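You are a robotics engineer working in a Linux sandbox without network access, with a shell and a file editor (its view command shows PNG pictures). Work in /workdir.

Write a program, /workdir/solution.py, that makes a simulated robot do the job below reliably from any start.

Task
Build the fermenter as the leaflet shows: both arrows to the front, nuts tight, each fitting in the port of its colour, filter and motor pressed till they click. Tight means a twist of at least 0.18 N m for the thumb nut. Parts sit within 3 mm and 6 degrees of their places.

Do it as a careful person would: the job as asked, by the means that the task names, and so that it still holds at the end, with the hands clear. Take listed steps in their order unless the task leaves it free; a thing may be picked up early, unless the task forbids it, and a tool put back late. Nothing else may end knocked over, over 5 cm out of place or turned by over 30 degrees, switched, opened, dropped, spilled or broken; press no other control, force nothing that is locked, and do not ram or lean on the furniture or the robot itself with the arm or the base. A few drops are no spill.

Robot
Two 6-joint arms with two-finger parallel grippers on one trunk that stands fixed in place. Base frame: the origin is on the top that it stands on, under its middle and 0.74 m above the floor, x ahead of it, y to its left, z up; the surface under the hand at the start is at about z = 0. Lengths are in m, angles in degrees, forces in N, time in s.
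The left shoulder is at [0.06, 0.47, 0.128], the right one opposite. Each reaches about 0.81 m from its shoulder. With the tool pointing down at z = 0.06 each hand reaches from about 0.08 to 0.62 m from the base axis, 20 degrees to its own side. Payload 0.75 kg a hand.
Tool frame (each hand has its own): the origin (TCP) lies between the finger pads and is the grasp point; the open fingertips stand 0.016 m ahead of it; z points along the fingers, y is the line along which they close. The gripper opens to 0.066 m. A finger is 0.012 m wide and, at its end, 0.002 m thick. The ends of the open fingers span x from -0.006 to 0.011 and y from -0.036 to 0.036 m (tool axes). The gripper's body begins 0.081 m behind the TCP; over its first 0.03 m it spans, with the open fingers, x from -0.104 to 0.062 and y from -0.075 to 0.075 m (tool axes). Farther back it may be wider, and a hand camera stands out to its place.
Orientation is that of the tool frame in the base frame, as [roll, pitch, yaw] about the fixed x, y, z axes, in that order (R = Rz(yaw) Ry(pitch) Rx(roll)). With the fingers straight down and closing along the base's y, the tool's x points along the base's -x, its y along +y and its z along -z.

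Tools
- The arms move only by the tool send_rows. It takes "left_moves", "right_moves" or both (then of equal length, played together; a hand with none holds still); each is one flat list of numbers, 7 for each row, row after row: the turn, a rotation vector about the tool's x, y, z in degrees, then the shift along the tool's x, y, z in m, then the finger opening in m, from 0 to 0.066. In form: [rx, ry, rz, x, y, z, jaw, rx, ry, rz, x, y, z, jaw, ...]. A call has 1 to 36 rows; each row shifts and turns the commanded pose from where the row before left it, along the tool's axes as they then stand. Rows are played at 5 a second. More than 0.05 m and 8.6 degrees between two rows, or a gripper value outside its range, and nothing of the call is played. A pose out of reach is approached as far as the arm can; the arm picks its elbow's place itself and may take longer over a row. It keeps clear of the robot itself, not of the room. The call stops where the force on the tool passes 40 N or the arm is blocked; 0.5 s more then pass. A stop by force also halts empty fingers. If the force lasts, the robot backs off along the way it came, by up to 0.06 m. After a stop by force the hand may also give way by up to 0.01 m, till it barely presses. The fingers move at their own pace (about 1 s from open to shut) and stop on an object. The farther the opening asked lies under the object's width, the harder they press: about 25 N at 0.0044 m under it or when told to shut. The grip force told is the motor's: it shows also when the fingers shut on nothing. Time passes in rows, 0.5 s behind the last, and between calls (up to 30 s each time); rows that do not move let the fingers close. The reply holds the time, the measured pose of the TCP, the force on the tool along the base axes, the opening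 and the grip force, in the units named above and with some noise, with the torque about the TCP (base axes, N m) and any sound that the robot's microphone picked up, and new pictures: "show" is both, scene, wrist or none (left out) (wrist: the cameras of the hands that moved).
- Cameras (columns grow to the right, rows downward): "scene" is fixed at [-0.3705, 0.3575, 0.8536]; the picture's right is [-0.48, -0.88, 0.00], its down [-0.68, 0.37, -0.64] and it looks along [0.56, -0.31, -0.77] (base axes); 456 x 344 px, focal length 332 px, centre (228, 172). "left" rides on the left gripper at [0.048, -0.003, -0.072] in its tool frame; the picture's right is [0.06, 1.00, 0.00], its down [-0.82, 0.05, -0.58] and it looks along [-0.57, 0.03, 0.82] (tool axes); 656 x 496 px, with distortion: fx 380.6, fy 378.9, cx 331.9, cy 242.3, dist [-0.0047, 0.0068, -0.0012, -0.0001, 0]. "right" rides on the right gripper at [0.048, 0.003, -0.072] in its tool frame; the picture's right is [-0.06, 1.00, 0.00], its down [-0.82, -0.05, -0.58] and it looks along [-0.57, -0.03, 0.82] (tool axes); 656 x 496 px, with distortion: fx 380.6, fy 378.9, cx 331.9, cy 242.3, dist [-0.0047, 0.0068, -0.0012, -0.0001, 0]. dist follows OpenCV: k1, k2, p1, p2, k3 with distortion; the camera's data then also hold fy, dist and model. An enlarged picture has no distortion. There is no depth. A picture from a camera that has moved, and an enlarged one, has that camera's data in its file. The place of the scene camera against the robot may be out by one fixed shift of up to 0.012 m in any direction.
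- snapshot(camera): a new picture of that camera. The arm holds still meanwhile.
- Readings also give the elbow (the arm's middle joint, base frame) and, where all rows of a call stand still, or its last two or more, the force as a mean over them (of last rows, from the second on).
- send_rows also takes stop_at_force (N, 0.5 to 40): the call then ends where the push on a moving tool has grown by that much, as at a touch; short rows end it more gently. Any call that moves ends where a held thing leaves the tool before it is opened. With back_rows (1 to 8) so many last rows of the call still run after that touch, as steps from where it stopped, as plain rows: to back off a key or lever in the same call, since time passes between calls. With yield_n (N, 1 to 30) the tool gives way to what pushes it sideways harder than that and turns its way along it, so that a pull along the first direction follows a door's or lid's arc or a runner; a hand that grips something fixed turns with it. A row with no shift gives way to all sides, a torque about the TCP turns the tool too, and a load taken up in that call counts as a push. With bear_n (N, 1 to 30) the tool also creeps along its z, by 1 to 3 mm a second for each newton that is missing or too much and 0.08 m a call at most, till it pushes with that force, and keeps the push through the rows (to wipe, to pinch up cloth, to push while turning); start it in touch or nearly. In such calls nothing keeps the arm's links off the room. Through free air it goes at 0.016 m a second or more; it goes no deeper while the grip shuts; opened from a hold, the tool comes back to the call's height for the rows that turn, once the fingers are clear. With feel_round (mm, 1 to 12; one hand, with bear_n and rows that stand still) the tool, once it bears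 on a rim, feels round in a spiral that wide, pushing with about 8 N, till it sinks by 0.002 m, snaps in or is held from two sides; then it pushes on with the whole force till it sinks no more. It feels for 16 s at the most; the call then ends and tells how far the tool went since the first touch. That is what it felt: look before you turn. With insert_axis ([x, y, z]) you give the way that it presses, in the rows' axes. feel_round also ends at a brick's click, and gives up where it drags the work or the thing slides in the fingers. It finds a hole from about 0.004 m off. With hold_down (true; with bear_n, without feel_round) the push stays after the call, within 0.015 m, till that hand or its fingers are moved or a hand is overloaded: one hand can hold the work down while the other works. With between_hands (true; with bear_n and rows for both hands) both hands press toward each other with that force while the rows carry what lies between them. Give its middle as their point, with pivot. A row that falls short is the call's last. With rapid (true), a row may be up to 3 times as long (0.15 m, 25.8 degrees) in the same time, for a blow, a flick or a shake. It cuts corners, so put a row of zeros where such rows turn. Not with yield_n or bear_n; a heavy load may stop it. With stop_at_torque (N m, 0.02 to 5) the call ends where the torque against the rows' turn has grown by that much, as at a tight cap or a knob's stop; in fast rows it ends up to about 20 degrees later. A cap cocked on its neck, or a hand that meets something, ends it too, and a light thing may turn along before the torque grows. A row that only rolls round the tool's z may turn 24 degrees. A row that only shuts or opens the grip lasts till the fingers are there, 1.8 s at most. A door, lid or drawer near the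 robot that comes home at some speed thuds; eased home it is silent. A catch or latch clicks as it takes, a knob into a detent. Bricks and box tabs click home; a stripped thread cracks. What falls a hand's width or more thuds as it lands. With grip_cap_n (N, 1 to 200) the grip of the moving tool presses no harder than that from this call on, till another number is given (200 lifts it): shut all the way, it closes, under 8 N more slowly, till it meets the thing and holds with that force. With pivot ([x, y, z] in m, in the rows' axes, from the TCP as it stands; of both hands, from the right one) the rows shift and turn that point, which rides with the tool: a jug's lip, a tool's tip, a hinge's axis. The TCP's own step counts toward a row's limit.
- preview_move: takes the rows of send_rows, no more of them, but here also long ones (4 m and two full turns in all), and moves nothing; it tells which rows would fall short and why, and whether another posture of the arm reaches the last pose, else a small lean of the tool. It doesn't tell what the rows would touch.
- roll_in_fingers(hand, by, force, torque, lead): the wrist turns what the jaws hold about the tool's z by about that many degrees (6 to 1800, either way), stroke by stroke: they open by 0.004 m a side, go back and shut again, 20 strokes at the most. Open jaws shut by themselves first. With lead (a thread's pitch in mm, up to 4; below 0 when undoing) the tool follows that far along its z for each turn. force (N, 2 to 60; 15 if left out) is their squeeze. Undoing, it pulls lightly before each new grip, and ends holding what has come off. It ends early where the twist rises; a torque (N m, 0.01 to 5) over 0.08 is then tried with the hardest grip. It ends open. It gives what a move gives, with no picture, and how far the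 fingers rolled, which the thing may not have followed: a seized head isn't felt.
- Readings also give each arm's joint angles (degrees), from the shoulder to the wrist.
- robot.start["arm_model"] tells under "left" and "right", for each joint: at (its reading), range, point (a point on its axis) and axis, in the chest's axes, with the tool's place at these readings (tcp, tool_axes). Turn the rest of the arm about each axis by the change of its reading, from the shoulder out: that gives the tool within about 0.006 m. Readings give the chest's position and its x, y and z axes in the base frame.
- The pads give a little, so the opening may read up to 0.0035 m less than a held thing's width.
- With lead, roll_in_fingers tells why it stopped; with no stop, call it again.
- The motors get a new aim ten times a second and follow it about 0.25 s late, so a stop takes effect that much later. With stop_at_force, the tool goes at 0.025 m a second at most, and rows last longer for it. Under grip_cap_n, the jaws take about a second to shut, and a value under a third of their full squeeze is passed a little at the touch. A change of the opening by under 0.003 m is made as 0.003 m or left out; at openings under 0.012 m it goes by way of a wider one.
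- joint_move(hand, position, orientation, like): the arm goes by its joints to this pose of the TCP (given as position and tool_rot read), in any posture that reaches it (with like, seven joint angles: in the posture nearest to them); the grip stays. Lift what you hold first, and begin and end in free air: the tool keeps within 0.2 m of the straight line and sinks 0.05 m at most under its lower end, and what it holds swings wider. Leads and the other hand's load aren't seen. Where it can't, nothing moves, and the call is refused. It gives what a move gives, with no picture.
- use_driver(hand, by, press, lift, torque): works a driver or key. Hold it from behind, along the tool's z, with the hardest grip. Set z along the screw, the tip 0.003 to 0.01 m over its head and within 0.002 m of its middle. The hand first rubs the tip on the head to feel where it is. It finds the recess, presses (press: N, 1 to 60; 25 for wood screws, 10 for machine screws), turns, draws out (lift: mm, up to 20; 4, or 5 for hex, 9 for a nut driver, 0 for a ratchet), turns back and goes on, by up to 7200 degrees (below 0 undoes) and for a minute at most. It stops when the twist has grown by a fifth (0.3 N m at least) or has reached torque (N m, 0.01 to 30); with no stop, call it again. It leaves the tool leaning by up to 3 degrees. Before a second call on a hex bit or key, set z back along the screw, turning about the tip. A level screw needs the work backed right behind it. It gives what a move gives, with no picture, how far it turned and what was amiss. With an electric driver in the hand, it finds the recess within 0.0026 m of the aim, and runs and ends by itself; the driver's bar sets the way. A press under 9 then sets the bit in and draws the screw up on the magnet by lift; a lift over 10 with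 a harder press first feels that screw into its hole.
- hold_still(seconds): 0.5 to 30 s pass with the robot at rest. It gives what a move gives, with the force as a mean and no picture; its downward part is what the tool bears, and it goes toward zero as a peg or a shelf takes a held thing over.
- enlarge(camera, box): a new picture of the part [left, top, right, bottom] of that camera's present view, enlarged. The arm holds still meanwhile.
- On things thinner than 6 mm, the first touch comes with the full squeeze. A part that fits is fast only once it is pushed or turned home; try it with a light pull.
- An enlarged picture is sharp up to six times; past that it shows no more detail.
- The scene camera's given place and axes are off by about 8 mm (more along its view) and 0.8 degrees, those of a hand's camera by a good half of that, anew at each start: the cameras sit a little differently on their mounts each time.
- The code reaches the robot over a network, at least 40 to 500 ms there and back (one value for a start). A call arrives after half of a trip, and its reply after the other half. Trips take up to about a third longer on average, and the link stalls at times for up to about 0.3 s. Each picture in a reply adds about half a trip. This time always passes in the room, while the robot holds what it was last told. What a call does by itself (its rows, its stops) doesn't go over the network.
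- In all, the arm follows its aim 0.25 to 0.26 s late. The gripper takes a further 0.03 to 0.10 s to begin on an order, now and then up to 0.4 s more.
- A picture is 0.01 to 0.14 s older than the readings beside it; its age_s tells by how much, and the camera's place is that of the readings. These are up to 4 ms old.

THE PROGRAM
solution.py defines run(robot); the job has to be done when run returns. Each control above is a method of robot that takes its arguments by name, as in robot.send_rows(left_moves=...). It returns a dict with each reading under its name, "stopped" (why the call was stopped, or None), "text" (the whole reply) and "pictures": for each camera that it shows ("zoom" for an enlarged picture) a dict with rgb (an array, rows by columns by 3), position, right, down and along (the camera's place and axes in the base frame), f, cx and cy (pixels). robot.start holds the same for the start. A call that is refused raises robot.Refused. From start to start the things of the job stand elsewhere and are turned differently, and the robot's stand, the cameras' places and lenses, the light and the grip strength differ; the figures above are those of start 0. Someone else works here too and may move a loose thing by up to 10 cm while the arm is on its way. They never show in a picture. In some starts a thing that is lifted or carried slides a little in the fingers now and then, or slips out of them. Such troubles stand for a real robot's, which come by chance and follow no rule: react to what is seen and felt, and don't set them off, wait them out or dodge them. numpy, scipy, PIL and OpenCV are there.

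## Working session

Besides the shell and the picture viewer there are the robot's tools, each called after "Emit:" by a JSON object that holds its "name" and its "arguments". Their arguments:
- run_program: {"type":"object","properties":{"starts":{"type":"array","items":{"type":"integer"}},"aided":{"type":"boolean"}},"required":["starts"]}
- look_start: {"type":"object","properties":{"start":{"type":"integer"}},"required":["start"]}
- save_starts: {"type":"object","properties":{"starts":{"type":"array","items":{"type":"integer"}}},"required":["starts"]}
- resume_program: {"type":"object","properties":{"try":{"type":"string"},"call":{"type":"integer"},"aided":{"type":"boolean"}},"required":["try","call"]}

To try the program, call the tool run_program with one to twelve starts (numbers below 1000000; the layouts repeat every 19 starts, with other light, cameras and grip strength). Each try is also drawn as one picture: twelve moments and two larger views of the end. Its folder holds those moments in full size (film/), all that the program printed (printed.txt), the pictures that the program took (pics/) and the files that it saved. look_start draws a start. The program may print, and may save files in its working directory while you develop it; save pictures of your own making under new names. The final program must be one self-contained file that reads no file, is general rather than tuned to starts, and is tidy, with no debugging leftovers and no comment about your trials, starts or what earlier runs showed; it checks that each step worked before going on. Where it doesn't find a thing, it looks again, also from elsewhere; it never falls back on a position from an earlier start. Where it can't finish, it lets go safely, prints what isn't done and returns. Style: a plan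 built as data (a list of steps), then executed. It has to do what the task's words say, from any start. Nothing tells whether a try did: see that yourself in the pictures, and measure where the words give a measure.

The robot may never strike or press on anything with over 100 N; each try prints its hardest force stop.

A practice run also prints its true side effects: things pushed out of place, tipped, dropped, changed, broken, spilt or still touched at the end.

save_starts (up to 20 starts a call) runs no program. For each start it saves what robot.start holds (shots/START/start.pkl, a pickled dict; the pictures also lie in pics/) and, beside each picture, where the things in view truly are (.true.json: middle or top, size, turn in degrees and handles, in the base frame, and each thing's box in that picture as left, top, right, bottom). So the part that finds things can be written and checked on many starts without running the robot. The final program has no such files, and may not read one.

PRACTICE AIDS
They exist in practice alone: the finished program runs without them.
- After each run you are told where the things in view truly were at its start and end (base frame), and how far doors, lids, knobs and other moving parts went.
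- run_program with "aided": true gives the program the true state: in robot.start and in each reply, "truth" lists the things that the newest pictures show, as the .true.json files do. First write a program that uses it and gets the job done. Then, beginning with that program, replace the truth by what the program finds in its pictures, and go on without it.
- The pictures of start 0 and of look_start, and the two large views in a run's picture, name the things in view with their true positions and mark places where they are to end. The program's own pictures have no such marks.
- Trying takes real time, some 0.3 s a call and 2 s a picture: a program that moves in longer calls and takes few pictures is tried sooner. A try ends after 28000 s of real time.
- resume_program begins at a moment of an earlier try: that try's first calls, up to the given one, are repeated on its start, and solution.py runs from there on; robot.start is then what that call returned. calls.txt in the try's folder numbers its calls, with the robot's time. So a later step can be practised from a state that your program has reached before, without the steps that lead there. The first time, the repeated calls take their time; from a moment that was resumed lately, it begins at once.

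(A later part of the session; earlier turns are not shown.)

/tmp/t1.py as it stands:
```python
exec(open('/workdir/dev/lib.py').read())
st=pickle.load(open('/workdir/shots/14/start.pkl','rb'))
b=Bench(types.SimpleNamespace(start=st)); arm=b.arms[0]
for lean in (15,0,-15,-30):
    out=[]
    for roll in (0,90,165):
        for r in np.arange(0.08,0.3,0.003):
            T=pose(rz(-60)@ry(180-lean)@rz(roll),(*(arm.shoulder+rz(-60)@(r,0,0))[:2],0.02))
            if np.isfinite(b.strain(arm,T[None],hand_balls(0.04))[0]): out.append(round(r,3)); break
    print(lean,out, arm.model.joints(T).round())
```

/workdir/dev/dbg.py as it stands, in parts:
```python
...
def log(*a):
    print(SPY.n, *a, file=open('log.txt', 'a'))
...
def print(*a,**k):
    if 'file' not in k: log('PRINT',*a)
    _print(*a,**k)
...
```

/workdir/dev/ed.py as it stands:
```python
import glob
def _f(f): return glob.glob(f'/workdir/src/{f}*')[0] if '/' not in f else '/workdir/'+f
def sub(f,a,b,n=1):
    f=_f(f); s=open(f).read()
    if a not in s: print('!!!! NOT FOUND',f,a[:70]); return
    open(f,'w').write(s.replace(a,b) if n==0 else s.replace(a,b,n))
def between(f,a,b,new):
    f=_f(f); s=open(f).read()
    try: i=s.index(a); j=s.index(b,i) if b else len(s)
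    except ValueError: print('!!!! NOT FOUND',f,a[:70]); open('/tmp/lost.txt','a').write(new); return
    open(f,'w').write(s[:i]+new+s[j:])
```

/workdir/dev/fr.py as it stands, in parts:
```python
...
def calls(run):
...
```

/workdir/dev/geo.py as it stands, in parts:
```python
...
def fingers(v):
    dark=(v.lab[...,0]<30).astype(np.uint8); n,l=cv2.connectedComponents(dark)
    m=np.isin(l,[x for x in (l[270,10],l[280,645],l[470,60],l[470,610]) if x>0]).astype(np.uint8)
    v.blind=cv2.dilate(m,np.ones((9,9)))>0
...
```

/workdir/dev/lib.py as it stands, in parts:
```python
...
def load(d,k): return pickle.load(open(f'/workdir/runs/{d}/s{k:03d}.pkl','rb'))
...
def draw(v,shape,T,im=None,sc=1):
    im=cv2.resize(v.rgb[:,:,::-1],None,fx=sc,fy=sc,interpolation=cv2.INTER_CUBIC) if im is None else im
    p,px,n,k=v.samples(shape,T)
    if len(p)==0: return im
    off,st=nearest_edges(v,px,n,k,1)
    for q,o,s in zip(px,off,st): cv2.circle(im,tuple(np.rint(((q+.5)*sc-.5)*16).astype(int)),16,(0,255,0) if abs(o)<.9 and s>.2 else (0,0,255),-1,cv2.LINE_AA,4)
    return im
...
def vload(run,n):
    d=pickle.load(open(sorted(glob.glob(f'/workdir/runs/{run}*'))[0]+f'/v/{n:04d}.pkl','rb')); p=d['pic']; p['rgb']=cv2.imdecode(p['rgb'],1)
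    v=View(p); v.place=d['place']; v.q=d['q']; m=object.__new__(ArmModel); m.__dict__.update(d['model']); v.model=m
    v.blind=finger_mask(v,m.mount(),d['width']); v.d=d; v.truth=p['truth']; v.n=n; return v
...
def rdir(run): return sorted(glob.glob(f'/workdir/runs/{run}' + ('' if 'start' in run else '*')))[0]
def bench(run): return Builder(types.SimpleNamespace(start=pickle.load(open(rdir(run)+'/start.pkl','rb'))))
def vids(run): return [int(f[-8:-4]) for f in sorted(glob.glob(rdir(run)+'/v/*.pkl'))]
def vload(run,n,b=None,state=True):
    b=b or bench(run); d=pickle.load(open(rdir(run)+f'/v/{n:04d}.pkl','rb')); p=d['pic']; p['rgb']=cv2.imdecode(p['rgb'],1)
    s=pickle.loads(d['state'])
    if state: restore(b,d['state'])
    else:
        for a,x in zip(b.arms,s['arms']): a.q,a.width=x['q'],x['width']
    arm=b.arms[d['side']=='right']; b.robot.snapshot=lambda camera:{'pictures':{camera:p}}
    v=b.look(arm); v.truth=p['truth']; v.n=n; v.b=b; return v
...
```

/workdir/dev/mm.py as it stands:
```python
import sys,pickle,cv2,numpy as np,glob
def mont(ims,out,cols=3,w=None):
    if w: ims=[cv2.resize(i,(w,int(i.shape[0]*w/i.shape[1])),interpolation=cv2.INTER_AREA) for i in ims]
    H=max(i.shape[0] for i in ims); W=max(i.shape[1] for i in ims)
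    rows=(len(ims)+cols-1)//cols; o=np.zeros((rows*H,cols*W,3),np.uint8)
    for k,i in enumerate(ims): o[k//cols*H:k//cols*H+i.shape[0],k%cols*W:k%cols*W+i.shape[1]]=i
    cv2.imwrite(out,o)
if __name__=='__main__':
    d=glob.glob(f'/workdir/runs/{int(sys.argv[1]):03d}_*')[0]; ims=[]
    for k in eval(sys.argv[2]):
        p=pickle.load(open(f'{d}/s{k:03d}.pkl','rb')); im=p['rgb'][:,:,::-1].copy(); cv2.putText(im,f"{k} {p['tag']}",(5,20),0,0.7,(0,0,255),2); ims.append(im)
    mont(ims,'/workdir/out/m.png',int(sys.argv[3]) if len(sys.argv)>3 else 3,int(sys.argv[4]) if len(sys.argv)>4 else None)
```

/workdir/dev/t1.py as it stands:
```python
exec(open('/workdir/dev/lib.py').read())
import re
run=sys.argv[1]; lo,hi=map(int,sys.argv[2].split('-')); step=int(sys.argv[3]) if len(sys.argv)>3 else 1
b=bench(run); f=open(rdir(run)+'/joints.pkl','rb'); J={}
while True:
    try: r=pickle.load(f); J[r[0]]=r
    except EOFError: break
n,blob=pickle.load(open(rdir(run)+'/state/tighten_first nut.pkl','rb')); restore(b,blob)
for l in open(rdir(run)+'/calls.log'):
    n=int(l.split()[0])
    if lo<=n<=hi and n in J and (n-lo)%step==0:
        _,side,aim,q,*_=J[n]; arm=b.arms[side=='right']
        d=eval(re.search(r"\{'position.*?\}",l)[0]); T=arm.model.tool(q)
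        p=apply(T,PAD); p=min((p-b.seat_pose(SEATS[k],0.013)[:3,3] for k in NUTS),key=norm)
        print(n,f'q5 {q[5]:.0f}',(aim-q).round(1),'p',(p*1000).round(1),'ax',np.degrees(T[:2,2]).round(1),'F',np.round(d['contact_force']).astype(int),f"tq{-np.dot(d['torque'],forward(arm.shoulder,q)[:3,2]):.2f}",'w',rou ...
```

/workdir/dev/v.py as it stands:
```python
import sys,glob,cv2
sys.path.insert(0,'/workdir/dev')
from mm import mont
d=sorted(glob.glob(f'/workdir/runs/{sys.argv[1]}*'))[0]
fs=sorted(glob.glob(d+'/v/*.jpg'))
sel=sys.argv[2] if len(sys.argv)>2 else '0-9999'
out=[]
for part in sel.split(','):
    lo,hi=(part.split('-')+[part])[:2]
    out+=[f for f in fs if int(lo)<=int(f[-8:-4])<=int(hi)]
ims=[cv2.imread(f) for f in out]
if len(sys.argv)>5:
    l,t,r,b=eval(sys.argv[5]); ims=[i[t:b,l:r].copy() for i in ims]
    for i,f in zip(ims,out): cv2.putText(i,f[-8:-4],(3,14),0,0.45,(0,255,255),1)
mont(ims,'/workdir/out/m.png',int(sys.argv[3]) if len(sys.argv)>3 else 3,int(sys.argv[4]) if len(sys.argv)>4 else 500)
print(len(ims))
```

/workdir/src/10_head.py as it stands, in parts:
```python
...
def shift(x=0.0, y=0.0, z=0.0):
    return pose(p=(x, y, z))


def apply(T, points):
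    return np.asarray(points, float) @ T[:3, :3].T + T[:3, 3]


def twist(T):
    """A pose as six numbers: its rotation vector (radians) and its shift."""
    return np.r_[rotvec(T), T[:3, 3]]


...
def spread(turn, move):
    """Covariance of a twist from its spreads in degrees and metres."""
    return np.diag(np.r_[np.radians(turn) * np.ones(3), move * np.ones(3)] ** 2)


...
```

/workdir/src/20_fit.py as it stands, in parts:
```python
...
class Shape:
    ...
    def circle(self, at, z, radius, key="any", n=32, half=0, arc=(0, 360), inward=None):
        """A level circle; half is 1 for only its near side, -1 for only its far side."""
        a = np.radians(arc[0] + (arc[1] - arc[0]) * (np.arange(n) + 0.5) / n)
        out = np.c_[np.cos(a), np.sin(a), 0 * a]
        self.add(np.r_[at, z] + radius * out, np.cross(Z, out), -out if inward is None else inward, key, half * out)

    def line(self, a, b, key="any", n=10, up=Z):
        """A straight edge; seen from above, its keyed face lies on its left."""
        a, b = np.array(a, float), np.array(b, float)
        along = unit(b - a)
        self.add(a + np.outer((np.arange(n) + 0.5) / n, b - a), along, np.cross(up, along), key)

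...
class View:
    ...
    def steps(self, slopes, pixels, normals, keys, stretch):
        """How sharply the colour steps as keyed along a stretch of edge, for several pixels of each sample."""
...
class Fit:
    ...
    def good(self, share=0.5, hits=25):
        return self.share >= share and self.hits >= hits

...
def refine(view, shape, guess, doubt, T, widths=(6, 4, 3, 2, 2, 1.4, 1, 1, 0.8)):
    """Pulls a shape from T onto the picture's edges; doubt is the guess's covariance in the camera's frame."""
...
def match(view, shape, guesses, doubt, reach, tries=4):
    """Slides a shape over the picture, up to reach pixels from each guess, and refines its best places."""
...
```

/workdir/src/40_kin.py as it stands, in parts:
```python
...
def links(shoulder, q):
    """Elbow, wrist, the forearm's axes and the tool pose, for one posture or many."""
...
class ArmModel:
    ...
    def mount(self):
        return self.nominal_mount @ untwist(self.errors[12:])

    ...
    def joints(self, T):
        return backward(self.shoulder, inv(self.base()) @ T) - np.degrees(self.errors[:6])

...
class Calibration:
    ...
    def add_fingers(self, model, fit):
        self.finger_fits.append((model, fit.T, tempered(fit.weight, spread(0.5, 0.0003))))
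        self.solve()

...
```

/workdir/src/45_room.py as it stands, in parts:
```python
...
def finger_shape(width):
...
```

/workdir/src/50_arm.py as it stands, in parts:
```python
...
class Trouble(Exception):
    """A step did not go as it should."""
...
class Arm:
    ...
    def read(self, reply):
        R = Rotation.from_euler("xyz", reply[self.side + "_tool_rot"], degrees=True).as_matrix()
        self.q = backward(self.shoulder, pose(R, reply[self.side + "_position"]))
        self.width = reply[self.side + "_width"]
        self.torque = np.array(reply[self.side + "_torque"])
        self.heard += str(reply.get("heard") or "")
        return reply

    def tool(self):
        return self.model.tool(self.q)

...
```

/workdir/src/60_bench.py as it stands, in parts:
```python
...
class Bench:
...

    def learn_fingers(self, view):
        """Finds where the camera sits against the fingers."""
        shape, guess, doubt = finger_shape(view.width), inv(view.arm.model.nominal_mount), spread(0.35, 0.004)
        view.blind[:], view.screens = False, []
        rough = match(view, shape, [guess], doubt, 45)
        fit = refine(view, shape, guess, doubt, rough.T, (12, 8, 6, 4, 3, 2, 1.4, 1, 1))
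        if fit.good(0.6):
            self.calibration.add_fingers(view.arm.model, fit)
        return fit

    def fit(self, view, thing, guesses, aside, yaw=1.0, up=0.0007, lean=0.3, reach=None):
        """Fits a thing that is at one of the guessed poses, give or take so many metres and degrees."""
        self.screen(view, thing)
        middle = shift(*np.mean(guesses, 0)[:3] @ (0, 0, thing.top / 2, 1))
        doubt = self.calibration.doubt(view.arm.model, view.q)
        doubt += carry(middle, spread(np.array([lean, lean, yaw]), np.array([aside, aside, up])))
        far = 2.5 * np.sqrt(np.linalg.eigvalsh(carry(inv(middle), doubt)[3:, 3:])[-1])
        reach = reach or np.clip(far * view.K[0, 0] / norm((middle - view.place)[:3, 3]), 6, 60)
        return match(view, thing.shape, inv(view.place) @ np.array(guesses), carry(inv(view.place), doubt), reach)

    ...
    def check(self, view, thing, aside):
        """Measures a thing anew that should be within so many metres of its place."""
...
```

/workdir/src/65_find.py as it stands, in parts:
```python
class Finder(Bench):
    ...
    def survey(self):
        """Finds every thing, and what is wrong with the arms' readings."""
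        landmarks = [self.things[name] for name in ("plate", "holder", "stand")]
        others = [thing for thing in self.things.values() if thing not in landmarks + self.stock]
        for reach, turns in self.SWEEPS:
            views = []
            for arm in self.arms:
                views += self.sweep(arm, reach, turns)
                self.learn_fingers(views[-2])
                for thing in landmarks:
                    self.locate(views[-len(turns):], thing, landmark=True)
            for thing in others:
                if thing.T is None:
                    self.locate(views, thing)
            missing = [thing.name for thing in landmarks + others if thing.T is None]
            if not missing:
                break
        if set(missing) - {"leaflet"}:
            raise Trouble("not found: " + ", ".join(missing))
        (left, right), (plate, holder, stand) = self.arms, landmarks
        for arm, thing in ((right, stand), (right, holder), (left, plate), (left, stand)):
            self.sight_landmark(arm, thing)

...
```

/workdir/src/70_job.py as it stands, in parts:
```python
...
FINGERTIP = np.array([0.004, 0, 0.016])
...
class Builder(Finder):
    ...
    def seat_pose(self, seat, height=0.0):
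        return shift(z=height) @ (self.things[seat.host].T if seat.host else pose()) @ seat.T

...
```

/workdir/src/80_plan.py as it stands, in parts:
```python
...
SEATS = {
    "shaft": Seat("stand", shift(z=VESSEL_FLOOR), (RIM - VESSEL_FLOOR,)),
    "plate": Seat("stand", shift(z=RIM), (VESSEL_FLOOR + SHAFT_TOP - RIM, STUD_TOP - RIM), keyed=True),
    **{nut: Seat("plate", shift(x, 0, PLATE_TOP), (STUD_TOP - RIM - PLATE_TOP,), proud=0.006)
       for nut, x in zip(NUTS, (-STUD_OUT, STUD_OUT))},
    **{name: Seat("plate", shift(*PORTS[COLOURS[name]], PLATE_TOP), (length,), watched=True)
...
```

```bash
cd /workdir && awk '$1>=188 && $1<=204' runs/027_start31/log.txt | cut -c1-200; python3 dev/t1.py 027_start31 219-240; python3 dev/v.py 027_start31 188-218 3 620
```

```text
188   fit l first nut 64/82 p[165.6  25.3 145.4] ax[0.1 0.1] yaw-90.6 d [-1.2  1.2 -0.7] ERR[-2.4 -2.6 -0. ] true[0.168, 0.028, 0.154] y158 t0
188 STEP place second nut t=356 real=472
188  way second nut p[ 165.  -131.8  146. ] ax[-0. -0.] yaw-90.7 19p left tilt 30 0.6s
190   fit l second nut 68/78 p[151.5 301.5  -0.1] ax[ 0. -0.] yaw-1.2 d [ 0.5 -0.6  0.2] ERR[ 0.5 -2.5 -0.5] true[0.151, 0.304, 0.009] y-18 t0
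192   fit l second nut 57/66 p[151.5 301.6   0.3] ax[-0. -0.] yaw-1.2 d [0.  0.1 0.4] ERR[ 0.5 -2.4 -0.1] true[0.151, 0.304, 0.009] y-18 t0
197   closed 0.0259 33.0
201   fit l plate 145/166 p[165.6 -53.2 137.6] ax[-0.   0.2] yaw-90.6 d [-0.3  0.6 -0.5] ERR[-3.4 -3.2 -0.4] true[0.169, -0.05, 0.155] y-90 t0
201   hand l second nut 40/58 [ 0.   7.  -0.   0.5 -0.2  0.4] ax [-3.6  5.6] ERR[-3.6 -3.3 -0.7] true[0.172, -0.129, 0.186] y163 t0 before ERR[-4.3 -2.4 -0.5] tr
202     fol tip[ 1.8 -1.8 18.2] ax[ 0.2 -0. ] yaw-0.1 F[-2.0, 20.4, -6.4] w0.0259
203     fol tip[ 1.6 -0.4 12.4] ax[0.3 0. ] yaw-0.2 F[2.7, -21.3, 2.9] w0.0259
204     fol tip[-1.1 -0.6 16.9] ax[0.8 0.1] yaw-0.1 F[0.0, -6.4, -4.6] w0.0259
219 q5 -151 [ 0.6 -0.5 -0.4 -0.8  0.1  0.5] p [ 1.   0.1 30.9] ax [-0.8 -0. ] F [-2 -2  0] tq-0.00 w 65.9 0
220 q5 -151 [ 0.7  0.  -0.1 -0.8 -0.3  0.9] p [1.5 0.6 0.4] ax [-0.1  0.3] F [ 2  1 15] tq0.07 w 37.7 0
221 q5 -152 [ 0.8  0.2  0.  -0.8 -0.3  1.1] p [1.4 0.5 0.2] ax [-0.   0.6] F [ 0  0 17] tq0.07 w 37.5 0
222 q5 -151 [ 0.9  0.4  0.2 -0.8 -0.4  1. ] p [1.4 0.6 0.1] ax [0.1 0.8] F [ 2  0 19] tq0.07 w 37.5 0
223 q5 -151 [ 0.7  0.4  0.2 -0.9 -0.2  1.1] p [0.4 1.2 0.1] ax [0.1 1. ] F [ 0 -1 17] tq0.08 w 34.9 10
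224 q5 -101 [0. 0. 0. 0. 0. 0.] p [-5.1  0.7  0.5] ax [-0.1  0.8] F [ 0 -2  6] tq0.08 w 25.8 6
225 q5 -100 [ 0.5 -0.   0.1  0.  -0.3  0.2] p [-4.3  0.4  0.5] ax [0.6 0.5] F [ 2 -3  4] tq0.08 w 24.9 10
226 q5 -100 [ 0.2 -0.   0.  -0.2  0.  -0.1] p [-6.6  2.4  0.6] ax [0.5 1. ] F [ 0 -1  1] tq0.06 w 37.9 0
227 q5 -151 [ 0.7 -0.   0.   0.3  0.1 -0.4] p [-1.8  1.3  0.6] ax [1.  0.9] F [2 0 2] tq-0.02 w 38.4 1
228 q5 -150 [ 0.1  0.9 -0.2 -0.1  0.2  0.3] p [-1.7  1.2  0.3] ax [0.8 0.7] F [ -3 -12   6] tq0.13 w 38.4 2
229 q5 -151 [-0.   1.3 -0.1 -0.3  0.5  0. ] p [-1.6  1.1  0.1] ax [0.  0.8] F [-3 -9  9] tq0.07 w 38.4 2
230 q5 -151 [-0.2  1.6  0.5 -0.7  0.7 -0.1] p [-1.6  1.1  0. ] ax [-0.1  0.7] F [-1 -2 16] tq0.09 w 38.4 1
231 q5 -151 [-0.6  0.8  1.  -0.6  0.1 -0.5] p [-1.6  1.1  0. ] ax [0.1 0.9] F [ 0  5 17] tq0.04 w 38.4 2
232 q5 -151 [-0.8  1.   1.3 -0.8  0.2 -0.7] p [-1.7  1.  -0.2] ax [0.1 1.4] F [ 1  8 18] tq0.06 w 38.4 2
233 q5 -151 [-0.9  1.2  1.6 -1.   0.2 -0.7] p [-1.6  0.9 -0.1] ax [0.  1.9] F [-1  8 22] tq0.02 w 38.4 2
234 q5 -151 [-1.2  1.4  1.9 -1.2  0.1 -0.7] p [-1.6  0.9 -0.3] ax [0.  2.3] F [-1  8 25] tq0.02 w 38.4 2
235 q5 -152 [-1.4  1.5  2.1 -1.3  0.1 -0.8] p [-1.5  0.8 -0.5] ax [0.  2.7] F [-1  9 28] tq-0.00 w 38.4 3
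236 q5 -152 [-1.6  1.7  2.3 -1.3  0.1 -0.9] p [-1.4  0.7 -0.6] ax [0.2 3.2] F [-2 11 30] tq-0.02 w 38.6 2
237 q5 -152 [-1.9  1.8  2.5 -1.3  0.1 -1.1] p [-1.3  0.9 -1. ] ax [0.3 3.4] F [-2 10 32] tq0.01 w 38.6 2
238 q5 -152 [-1.3  2.   2.4 -1.1  0.1 -0.5] p [ 2.8 -1.1 -0.5] ax [0.5 3.5] F [-2  7 32] tq0.07 w 28.6 33
239 q5 -151 [-1.2  2.   2.4 -1.2  0.1  1.1] p [ 2.5 -1.3 -0.5] ax [0.4 3.5] F [-2  8 37] tq0.24 w 28.6 33
240 q5 -147 [-1.3  2.1  2.3 -1.2  0.2  0.5] p [ 2.4 -1.5 -0.6] ax [0.5 3.5] F [-1 10 34] tq0.19 w 28.4 33
6
```

View /workdir/out/m.png

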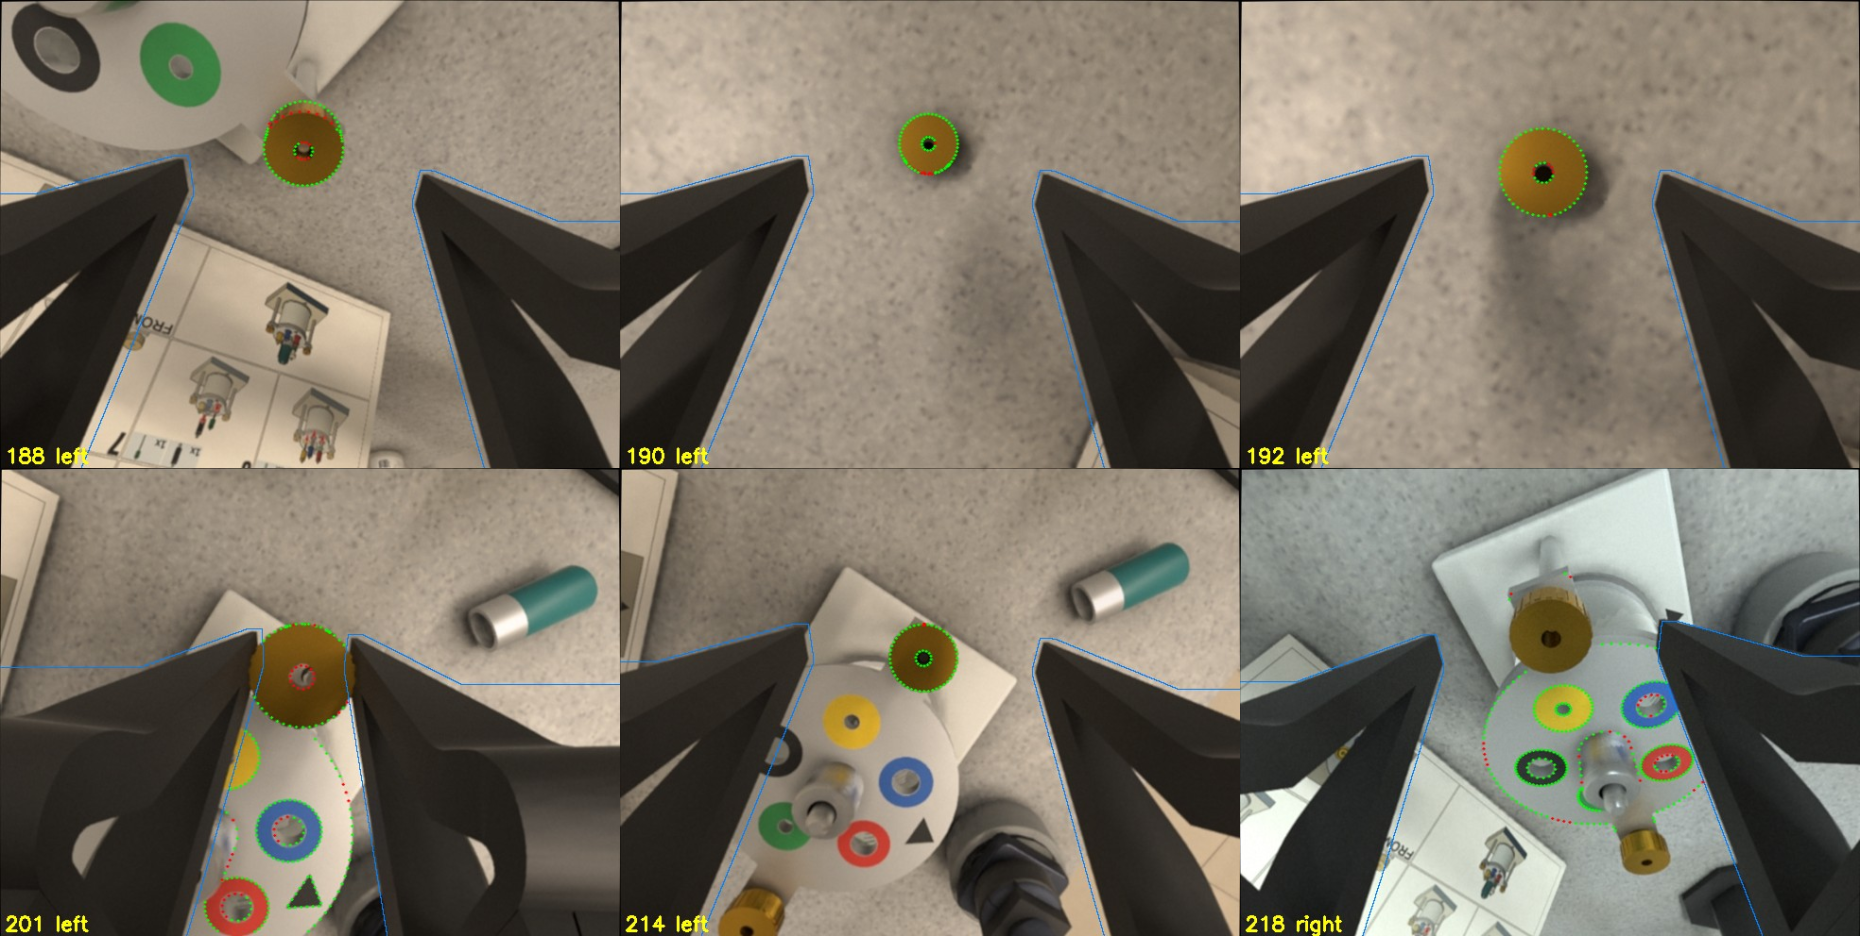

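```bash
cd /workdir && cat > dev/t3.py <<'E'
exec(open('/workdir/dev/lib.py').read())
import re
for d in sorted(glob.glob('/workdir/runs/'+sys.argv[1]+'*')):
    run=d.split('/')[-1]
    b=bench(run); f=open(d+'/joints.pkl','rb'); J={}
    while True:
        try: r=pickle.load(f); J[r[0]]=r
        except EOFError: break
    L=open(d+'/log.txt').read().split('\n'); steps=[(int(l.split()[0]),l) for l in L if ' STEP ' in l]
    C={int(l.split()[0]):l for l in open(d+'/calls.log')}
    for (a,l),(e,_) in zip(steps,steps[1:]):
        if 'tighten' not in l: continue
        nut='first nut' if 'first' in l else 'second nut'
        n=[i for i in vids(run) if i>a][0]; v=vload(run,n,b); arm=v.arm
        b.check(v,b.things['plate'],0.001)
        # finger fit in this view
        bl=v.blind.copy(); v.blind[:]=False; v.screens=[]
        g=inv(arm.model.mount()); ff=refine(v,finger_shape(v.width),g,spread(0.001,0.004),g,(8,6,4,3,2,1.4,1,1))
        out=f'{run[4:]} {nut[:3]} {arm.side[0]} fing{(twist(inv(g)@ff.T)[3:]*1000).round(1)} {ff.hits}/{ff.count} err{np.degrees(arm.model.errors[[3,4,5,12,13,14]]).round(1)}'
        k=0
        for i in range(a,e):
            if "'grip_cap_n': 12" in C[i] and k<2:
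                k+=1
                for j in (i,i+1):
                    T=arm.model.tool(J[j][3]); p=apply(inv(T),b.seat_pose(SEATS[nut],0.013)[:3,3])
                    out+=f' | {J[j][3][5]:.0f}:{(p[:2]*1000).round(1)}'
        print(out)
E
python3 dev/t3.py 027
```

```text
start31 fir l fing[ 0.1 -0.2  0.3] 82/124 err[-0.9 -0.   4.5 -0.3 -0.4 -0.3] | -155:[-1.5 -1.6] | 145:[1.1 0. ] | -155:[-0.8 -1.3] | 145:[ 2.3 -0.2]
start31 sec r fing[-0.7 -0.3  4. ] 69/124 err[-3.2  1.1  0.3  0.1  0.   0.1] | -151:[-0.3  1. ] | -101:[ 6.  -0.4] | -151:[ 0.1 -1.3] | -141:[1.  0.7]
start32 fir l fing[ 0.4 -0.1  0. ] 72/124 err[ 0.4 -2.1  1.4  0.2 -0.  -0.2] | -151:[-0.7 -1.2] | 149:[ 0.5 -0.7] | -151:[-0.3 -1.2] | 149:[ 0.7 -0.6]
start32 sec r fing[-0.2  0.   0.1] 81/124 err[ 0.1  0.3  0.5  0.  -0.1 -0.2] | -150:[-0.5 -0.4] | 124:[ 1.1 -1. ] | -150:[ 0.4 -0.2] | 149:[ 0.6 -1.3]
start33 fir l fing[-0.1 -0.1 -0. ] 78/124 err[ 0.7 -1.7  0.3  0.3  0.1  0.2] | -150:[-0.4  1.4] | 149:[-0.7  0.1] | -150:[0.6 1.3] | 150:[-0.2  0. ]
start33 sec r fing[ 0.1 -0.  -0.1] 72/121 err[ 0.4  0.8 -0.9  0.1 -0.1 -0.1] | -149:[-0.5 -0.5] | 151:[-1.  1.] | -149:[ 0.6 -0.3] | 151:[0.1 1. ]
start34 fir l fing[ 0.2 -0.1  0. ] 83/123 err[-0.  -0.  -1.4  0.2  0.3  0.1] | -149:[0.8 1.4] | 151:[-0.   0.4] | -149:[-0.6  1.5] | 151:[-1.9  0.5]
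start34 sec r fing[-0.1  0.1 -0. ] 90/121 err[ 0.2 -2.   0.1  0.2  0.2  0.1] | -151:[-0.6 -1.5] | 149:[ 1.3 -1. ] | -150:[-0.6 -1.8] | 150:[ 1.3 -1. ]
start35 fir l fing[ 0.3 -0.1  0.2] 68/124 err[ 0.2  0.1  0.1  0.3  0.1 -0.1] | -150:[-0.9 -0.2] | 149:[-0.5 -0.4] | -150:[-0.8 -0.3] | 149:[-0.3 -0.7]
start35 sec r fing[0. 0. 0.] 68/123 err[-3.   2.1 -1.3  0.5  0.1  0.2] | -149:[-1.5 -0.7] | 150:[-0.3 -0. ] | -149:[ 0.1 -0.8] | 151:[0.6 0.1]
start36 fir l fing[-0.  -0.  -0.1] 106/124 err[-3.2 -0.5 -0.6  0.1  0.1  0.1] | -150:[-0.9 -0.7] | 150:[ 0.2 -1.9] | -149:[-0.5 -0.8] | 150:[ 0.6 -1.9]
start36 sec r fing[-0.   0.3  0.1] 89/124 err[-3.3  1.9  5.   0.2 -0.1  0.2] | -156:[ 0.2 -0.3] | 144:[0.1 0.8] | -156:[ 1.  -0.2] | 144:[0.7 0.8]
start37 fir l fing[-0.1 -0.1 -0.1] 77/119 err[ 1.2 -1.4 -0.4 -0.4  0.1  0.1] | -149:[-0.3  0.3] | 150:[-2.   0.8] | -149:[-0.2  0.4] | 150:[-0.5  0.7]
start38 fir l fing[ 0.2 -0.1 -0.1] 96/124 err[-2.   0.7  3.4  0.1 -0.   0.1] | -153:[0.7 0.3] | 146:[ 2.2 -0.2] | -153:[0.5 0.3] | 146:[-0.3 -0.2]
start38 sec r fing[ 0.1 -0.1 -0.1] 88/122 err[ 1.   1.5  0.5  0.2 -0.5 -0.4] | -151:[ 0.2 -0.9] | 149:[-0.3 -0.2] | -150:[ 0.1 -1. ] | 149:[ 0.8 -0.5]
start40 fir l fing[ 0.1 -0.2 -0.1] 89/120 err[ 1.4  0.2 -0.2  0.5  0.2  0. ] | -150:[1.2 0.5] | 150:[0.3 0.7] | -149:[0.3 0.6] | 150:[-0.3  0.7]
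start40 sec r fing[-0.1 -0.1  0.1] 66/124 err[ 1.8  2.1 -2.7  0.1 -0.1 -0.3] | -146:[1.2 0.3] | -45:[2.1 0.3] | -147:[-1.9 -0.2] | 153:[-1.5 -0.3]
start43 fir l fing[-0.2 -0.   0. ] 81/124 err[ 0.6 -3.4  1.4  0.1 -0.1 -0.1] | -151:[ 0.6 -0. ] | 149:[ 0.1 -1.3] | -151:[ 0.9 -0.1] | 149:[ 0.1 -1. ]
start43 sec r fing[ 0.2  0.  -0.2] 68/121 err[ 0.9 -3.3 -0.8  0.2  0.1  0.2] | -149:[ 0.2 -1.1] | 151:[ 1.7 -0.4] | -149:[ 0.4 -1. ] | 151:[ 1.3 -0.4]
start45 fir l fing[ 0.   0.1 -0. ] 86/124 err[ 2.3 -0.6 -0.7 -0.1  0.1  0.1] | -149:[0.5 1. ] | 151:[-0.5  0.3] | -149:[0.3 0.9] | 151:[0.1 0.2]
start45 sec r fing[ 0.1 -0.  -0. ] 85/124 err[ 1.1 -1.3  1.8  0.3 -0.2 -0. ] | -151:[ 0.3 -0.1] | -101:[ 1.9 -1.2] | -151:[ 0.  -0.1] | 148:[-0.6  1.3]
start48 fir l fing[ 0.  -0.5 -0. ] 90/124 err[-1.8  0.6  1.6  0.1 -0.1 -0.1] | -152:[ 0.8 -1. ] | 148:[ 2. -1.] | -152:[-0.3 -1. ] | 148:[ 0.7 -1. ]
start48 sec r fing[ 0.1 -0.1 -0.1] 88/120 err[-2.  -1.9  1.7 -0.3 -0.5 -0.2] | -152:[0.9 0.1] | 147:[0.  0.2] | -153:[-0.3  0.2] | 147:[-0.6  0.9]
```

```bash
cd /workdir && cat > dev/t4.py <<'E'
exec(open('/workdir/dev/lib.py').read())
ims=[]
for d in sorted(glob.glob('/workdir/runs/'+sys.argv[1]+'*')):
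    run=d.split('/')[-1]; b=bench(run); out={'left':'','right':''}
    for n in vids(run)[:8]:
        v=vload(run,n,b)
        b.calibration.add_fingers=lambda *a:0
        f=b.learn_fingers(v); g=inv(v.arm.model.nominal_mount)
        tip=lambda T:apply(T,FINGERTIP)
        out[v.arm.side]+=f' {f.hits}/{f.count}{((tip(f.T)-tip(g))*1000).round(1)}'
        if run.endswith('31') and n in vids(run)[4:8:2]: ims.append(draw(v,finger_shape(v.width),f.T,sc=1.5))
    for s in out: print(run[-2:],s[0],out[s])
mont(ims,'/workdir/out/m.png',2,984)
E
python3 dev/t4.py 027
```

```text
31 l  105/124[-2.5  1.5  5.9] 106/124[-2.6  1.5  5.9] 102/124[-2.5  1.6  5.9] 105/124[-2.5  1.6  5.9]
31 r  81/124[1.6 1.8 1.1] 111/124[-1.2 -1.  10.9] 81/124[1.6 1.8 1.1] 111/124[-1.2 -0.9 10.9]
32 l  109/124[0.6 2.2 0.3] 107/124[0.6 2.2 0.3] 103/124[0.6 2.2 0.3] 109/124[0.5 2.2 0.3]
32 r  106/124[-1.6  2.8  0.5] 109/124[-1.5  2.8  0.5] 96/124[-1.6  2.8  0.6] 110/124[-1.5  2.8  0.5]
33 l  95/124[ 0.8  1.8 -1.9] 99/124[ 0.8  1.8 -1.9] 94/124[ 0.8  1.8 -1.9] 100/124[ 0.8  1.8 -2. ]
33 r  95/121[ 4.   4.2 -5.2] 96/121[ 4.   4.3 -5.3] 96/121[ 4.   4.2 -5.2] 96/121[ 4.   4.2 -5.3]
34 l  104/123[-3.7 -2.4 -0.3] 100/123[-3.7 -2.3 -0.3] 100/123[-3.6 -2.4 -0.3] 104/123[-3.7 -2.3 -0.3]
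34 r  96/121[ 4.1  3.7 -4.7] 96/121[ 4.1  3.8 -4.7] 94/121[ 4.1  3.7 -4.7] 97/121[ 4.1  3.8 -4.7]
35 l  111/124[-2.  -4.1  8.1] 112/124[-2.  -4.1  8.1] 106/124[-1.9 -4.1  8.1] 112/124[-2.  -4.1  8.1]
35 r  98/123[ 4.8  0.5 -1.2] 96/123[ 4.8  0.5 -1.2] 102/123[ 4.8  0.5 -1.2] 101/123[ 4.8  0.5 -1.2]
36 l  110/124[ 4.2  3.1 10.8] 109/124[ 4.2  3.1 10.8] 99/124[ 4.2  3.1 10.9] 110/124[ 4.2  3.1 10.8]
36 r  94/124[ 0.6  6.6 -2.8] 101/124[ 0.6  6.6 -2.8] 99/124[ 0.6  6.6 -2.8] 102/124[ 0.6  6.6 -2.8]
37 l  103/119[-0.8  0.2 -8.6] 103/119[-0.8  0.2 -8.6] 95/119[-0.8  0.2 -8.5] 102/119[-0.8  0.2 -8.6]
37 r  102/123[ 4.9  2.7 -0.8] 103/123[ 4.9  2.7 -0.8] 91/123[ 4.9  2.7 -0.8] 102/123[ 4.9  2.7 -0.8]
38 l  105/124[ 1.1 -0.8 -1.6] 104/124[ 1.1 -0.8 -1.7] 108/124[ 1.1 -0.8 -1.6] 107/124[ 1.1 -0.8 -1.7]
38 r  102/122[ 1.4  3.6 -6.6] 103/122[ 1.4  3.6 -6.6] 99/122[ 1.4  3.5 -6.6] 105/122[ 1.4  3.6 -6.6]
40 l  91/120[-5.4  2.4 -5.8] 90/120[-5.4  2.4 -5.8] 91/120[-5.4  2.4 -5.8] 92/120[-5.4  2.4 -5.8]
40 r  93/124[-0.9 -6.6 -2.7] 100/124[-0.9 -6.6 -2.7] 101/124[-0.9 -6.6 -2.7] 101/124[-0.9 -6.5 -2.7]
43 l  110/124[3.7 0.1 3.5] 110/124[3.7 0.2 3.5] 100/124[3.7 0.2 3.5] 110/124[3.7 0.2 3.5]
43 r  86/121[ 0.9 -0.1 -8.2] 96/121[ 0.9 -0.1 -8.2] 94/122[ 1.  -0.1 -8.1] 97/121[ 1.  -0.1 -8.2]
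45 l  111/124[ 1.2 -2.3  0.6] 109/124[ 1.2 -2.3  0.6] 105/124[ 1.2 -2.3  0.6] 108/124[ 1.2 -2.3  0.6]
45 r  106/124[-2.9  1.7  3.1] 109/124[-2.9  1.7  3.1] 94/124[-2.9  1.7  3.1] 110/124[-2.9  1.7  3.1]
48 l  103/124[0.3 1.4 3.8] 103/124[0.3 1.4 3.8] 100/124[0.3 1.4 3.7] 105/124[0.3 1.4 3.7]
48 r  94/120[ 8.3 -2.9 -2.1] 104/120[ 8.3 -2.9 -2.1] 100/120[ 8.4 -2.9 -2. ] 106/120[ 8.3 -2.9 -2.1]
```

View /workdir/out/m.png

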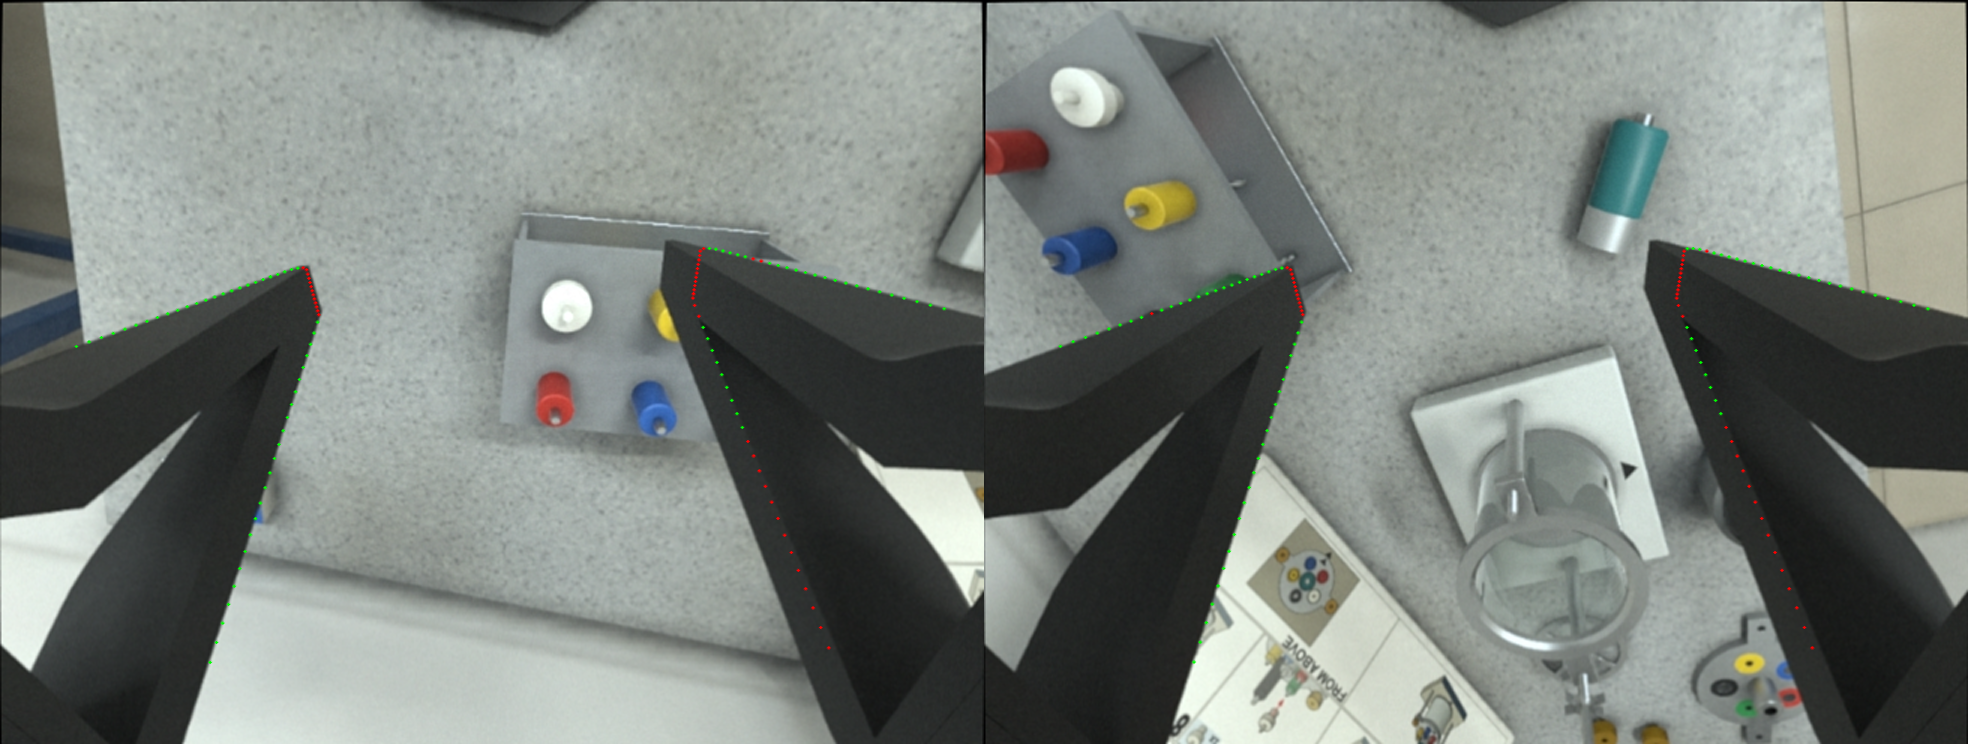

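```bash
cd /workdir && cp -r src src_old3 && cat > /tmp/e.py <<'E'
exec(open('/workdir/dev/ed.py').read())
between('60','    def learn_fingers','    def fit(self','''    def learn_fingers(self, arm, views):
        """Finds where a hand's camera sits against its fingers."""
        guess, doubt, fits = inv(arm.model.nominal_mount), spread(0.35, 0.004), []
        for view in views:
            view.blind[:], view.screens, shape = False, [], finger_shape(view.width)
            for depth in (-0.012, -0.006, 0, 0.006, 0.012):
                rough = match(view, shape, [shift(z=depth) @ guess], doubt, 60, 2)
                fits.append(refine(view, shape, guess, doubt, rough.T, (8, 6, 4, 3, 2, 1.4, 1, 1)))
        best = max(fits, key=lambda fit: fit.merit)
        if not best.good(0.6):
            raise Trouble(f"the {arm.side} fingers are not to be made out")
        self.calibration.add_fingers(arm.model, best)

''')
sub('65','self.learn_fingers(views[-2])','self.learn_fingers(arm, views[-3::2])')
E
python3 /tmp/e.py; cat > dev/t4.py <<'E'
exec(open('/workdir/dev/lib.py').read())
for d in sorted(glob.glob('/workdir/runs/'+sys.argv[1]+'*')):
    run=d.split('/')[-1]; b=bench(run); out=run[-2:]
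    for n in vids(run)[:8]:
        v=vload(run,n,b); got=[]
        b.calibration.add_fingers=lambda m,f:got.append(f); t=time.time()
        b.learn_fingers(v.arm,[v]); g=inv(v.arm.model.nominal_mount); f=got[0]
        tip=lambda T:apply(T,FINGERTIP)
        out+=f' {f.hits}:{((tip(f.T)-tip(g))*1000).round(1)[2]}'
    print(out,round(time.time()-t,1))
E
python3 dev/t4.py 027
cat > dev/t5.py <<'E'
exec(open('/workdir/dev/lib.py').read())
import matplotlib; matplotlib.use('Agg'); import matplotlib.pyplot as plt
fig,ax=plt.subplots(2,3,figsize=(18,11)); ax=ax.ravel()
for d in sorted(glob.glob('/workdir/runs/027*')):
    if d[-2:] in('31','38','45'): continue
    f=open(d+'/joints.pkl','rb'); J=[]
    while True:
        try: J.append(pickle.load(f))
        except EOFError: break
    J=[j for j in J if j[5]>10 and not j[6] and np.any(j[2]!=j[3])]
    q=np.array([j[3] for j in J]); lag=np.array([j[2] for j in J])-q
    e,w,_,T=links(np.zeros(3),q); r=lambda p:np.sum(p[:,:2]*np.c_[np.cos(np.radians(q[:,0])),np.sin(np.radians(q[:,0]))],1)
    c=w+0.08*T[:,:3,2]
    xs=[r(c),r(c),r(c)-r(e),q[:,3],r(c)-r(w),q[:,5]]
    for k in range(6): ax[k].plot(xs[k],lag[:,k],'.',ms=4); ax[k].grid(True)
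plt.tight_layout(); plt.savefig('/workdir/out/m.png',dpi=80)
E
python3 dev/t5.py
```

```text
31 105:5.9 106:5.9 102:5.9 105:5.9 110:11.0 111:10.9 106:11.0 111:10.9 0.3
32 109:0.3 107:0.3 104:0.3 109:0.3 106:0.5 110:0.5 96:0.6 110:0.5 0.3
33 95:-1.9 99:-1.9 94:-1.9 100:-2.0 95:-5.2 96:-5.3 96:-5.2 96:-5.3 0.3
34 104:-0.3 100:-0.3 100:-0.3 104:-0.3 96:-4.7 96:-4.7 94:-4.7 97:-4.7 0.3
35 111:8.1 112:8.1 106:8.1 112:8.1 98:-1.2 96:-1.2 102:-1.2 101:-1.2 0.3
36 110:10.8 109:10.8 99:10.9 110:10.8 94:-2.8 101:-2.8 99:-2.8 102:-2.8 0.3
37 103:-8.6 103:-8.6 96:-8.5 102:-8.6 102:-0.8 103:-0.8 91:-0.8 102:-0.8 0.3
38 106:-1.6 104:-1.7 108:-1.6 107:-1.7 102:-6.6 103:-6.6 99:-6.6 105:-6.6 0.3
40 91:-5.8 90:-5.8 91:-5.8 92:-5.8 93:-2.7 100:-2.7 101:-2.7 101:-2.7 0.3
43 110:3.5 110:3.5 100:3.5 110:3.5 86:-8.2 96:-8.2 94:-8.1 97:-8.2 0.3
45 111:0.6 109:0.6 105:0.6 108:0.6 106:3.1 109:3.1 94:3.1 110:3.1 0.3
48 103:3.8 103:3.8 100:3.7 105:3.7 94:-2.1 104:-2.1 100:-2.0 106:-2.1 0.3Traceback (most recent call last):
  File "/workdir/dev/t5.py", line 2, in <module>
    import matplotlib; matplotlib.use('Agg'); import matplotlib.pyplot as plt
    ^^^^^^^^^^^^^^^^^
ModuleNotFoundError: No module named 'matplotlib'
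```

View /workdir/out/m.png

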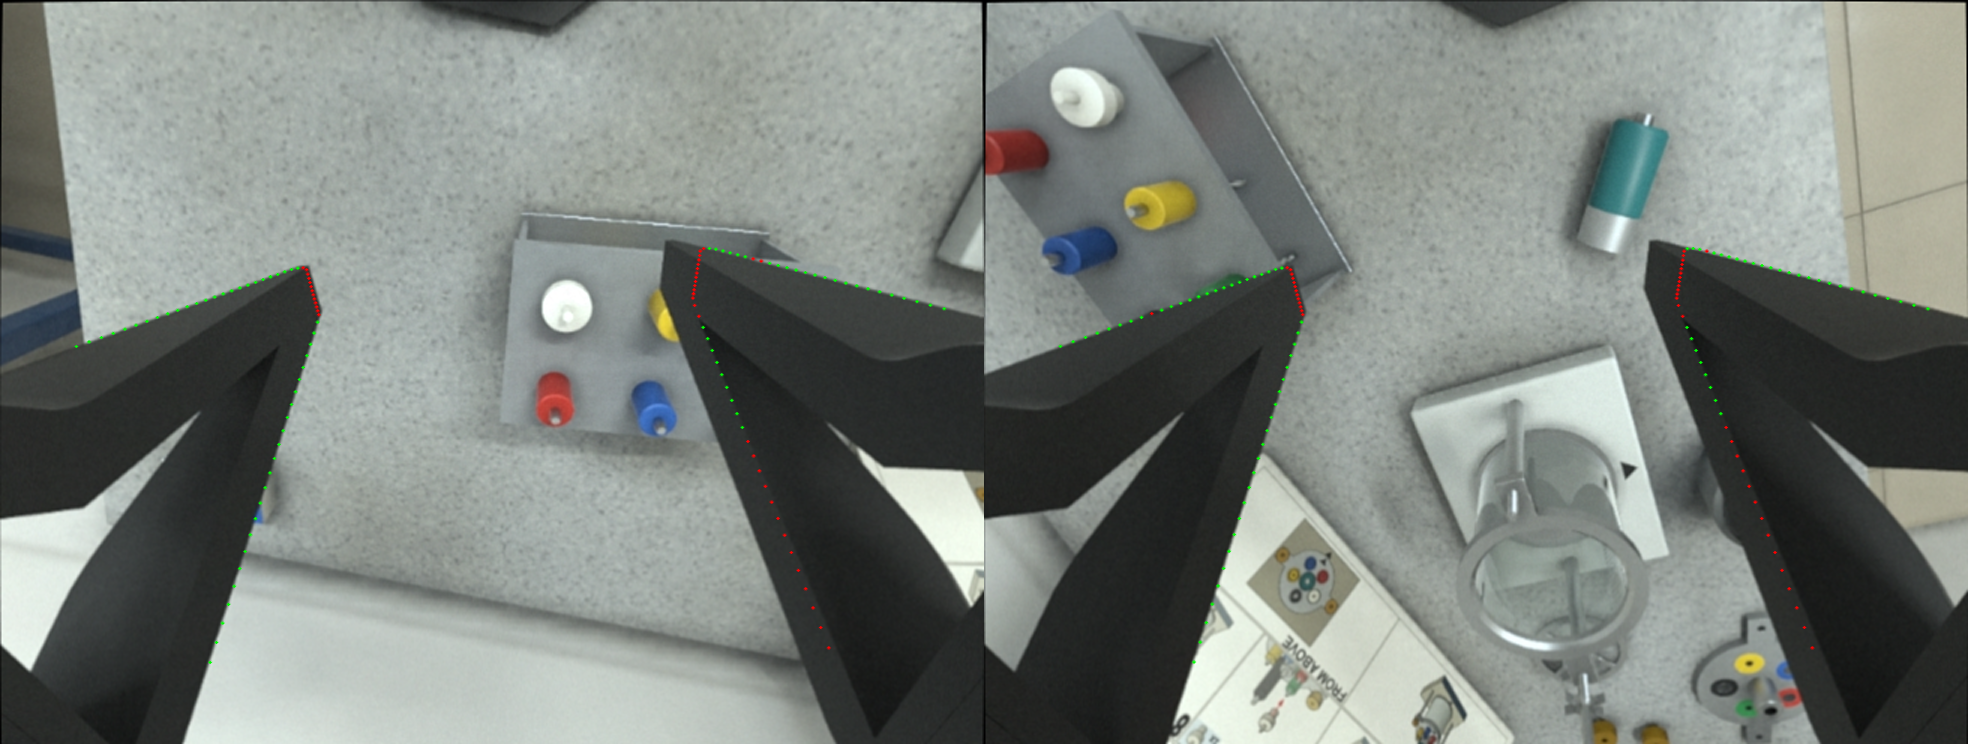

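```bash
cd /workdir && cat >> dev/lib.py <<'E'
def scatter(series,w=520,h=380,title=''):
    im=np.full((h,w,3),255,np.uint8); P=np.vstack([np.c_[x,y] for x,y in series]); lo,hi=np.percentile(P,0.1,0),np.percentile(P,99.9,0); pad=(hi-lo)*0.05+1e-9; lo-=pad; hi+=pad
    to=lambda p:np.c_[45+(p[:,0]-lo[0])/(hi-lo)[0]*(w-55),h-22-(p[:,1]-lo[1])/(hi-lo)[1]*(h-35)].astype(int)
    for k in (0,1):
        st=10**np.floor(np.log10((hi-lo)[k]/4)); st*=[m for m in(1,2,5,10) if (hi-lo)[k]/st/m<9][0]
        for v in np.arange(np.ceil(lo[k]/st)*st,hi[k],st):
            a,b=lo.copy(),hi.copy(); a[k]=b[k]=v; a,b=to(np.array([a,b])); cv2.line(im,a,b,(215,215,215))
            cv2.putText(im,f'{round(v,6):g}',(a[0]-12,h-6) if k==0 else (2,a[1]+4),0,0.4,(0,0,0))
    for i,(x,y) in enumerate(series):
        c=cv2.cvtColor(np.uint8([[[i*47%180,255,200]]]),cv2.COLOR_HSV2BGR)[0,0].tolist()
        for p in to(np.c_[x,y]): cv2.circle(im,p,2,c,-1)
    cv2.putText(im,title,(60,12),0,0.45,(0,0,0)); return im
def joints(run):
    f=open(rdir(run)+'/joints.pkl','rb'); J=[]
    while True:
        try: J.append(pickle.load(f))
        except EOFError: return J
E
cat > dev/t5.py <<'E'
exec(open('/workdir/dev/lib.py').read())
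S=[[] for _ in range(6)]
for d in sorted(glob.glob('/workdir/runs/027*')):
    if d[-2:] in('31','38','45'): continue
    J=[j for j in joints(d.split('/')[-1]) if j[5]>10 and not j[6] and np.any(j[2]!=j[3])]
    q=np.array([j[3] for j in J]); lag=np.array([j[2] for j in J])-q
    e,w,_,T=links(np.zeros(3),q); r=lambda p:np.sum(p[:,:2]*np.c_[np.cos(np.radians(q[:,0])),np.sin(np.radians(q[:,0]))],1)
    c=w+0.08*T[:,:3,2]
    xs=[r(c),r(c),r(c)-r(e),q[:,3],r(c)-r(w),q[:,5]]
    for k in range(6): S[k].append((xs[k],lag[:,k]))
mont([scatter(s,title=f'q{k}') for k,s in enumerate(S)],'/workdir/out/m.png',3,520)
E
python3 dev/t5.py
```

```text
(no output)
```

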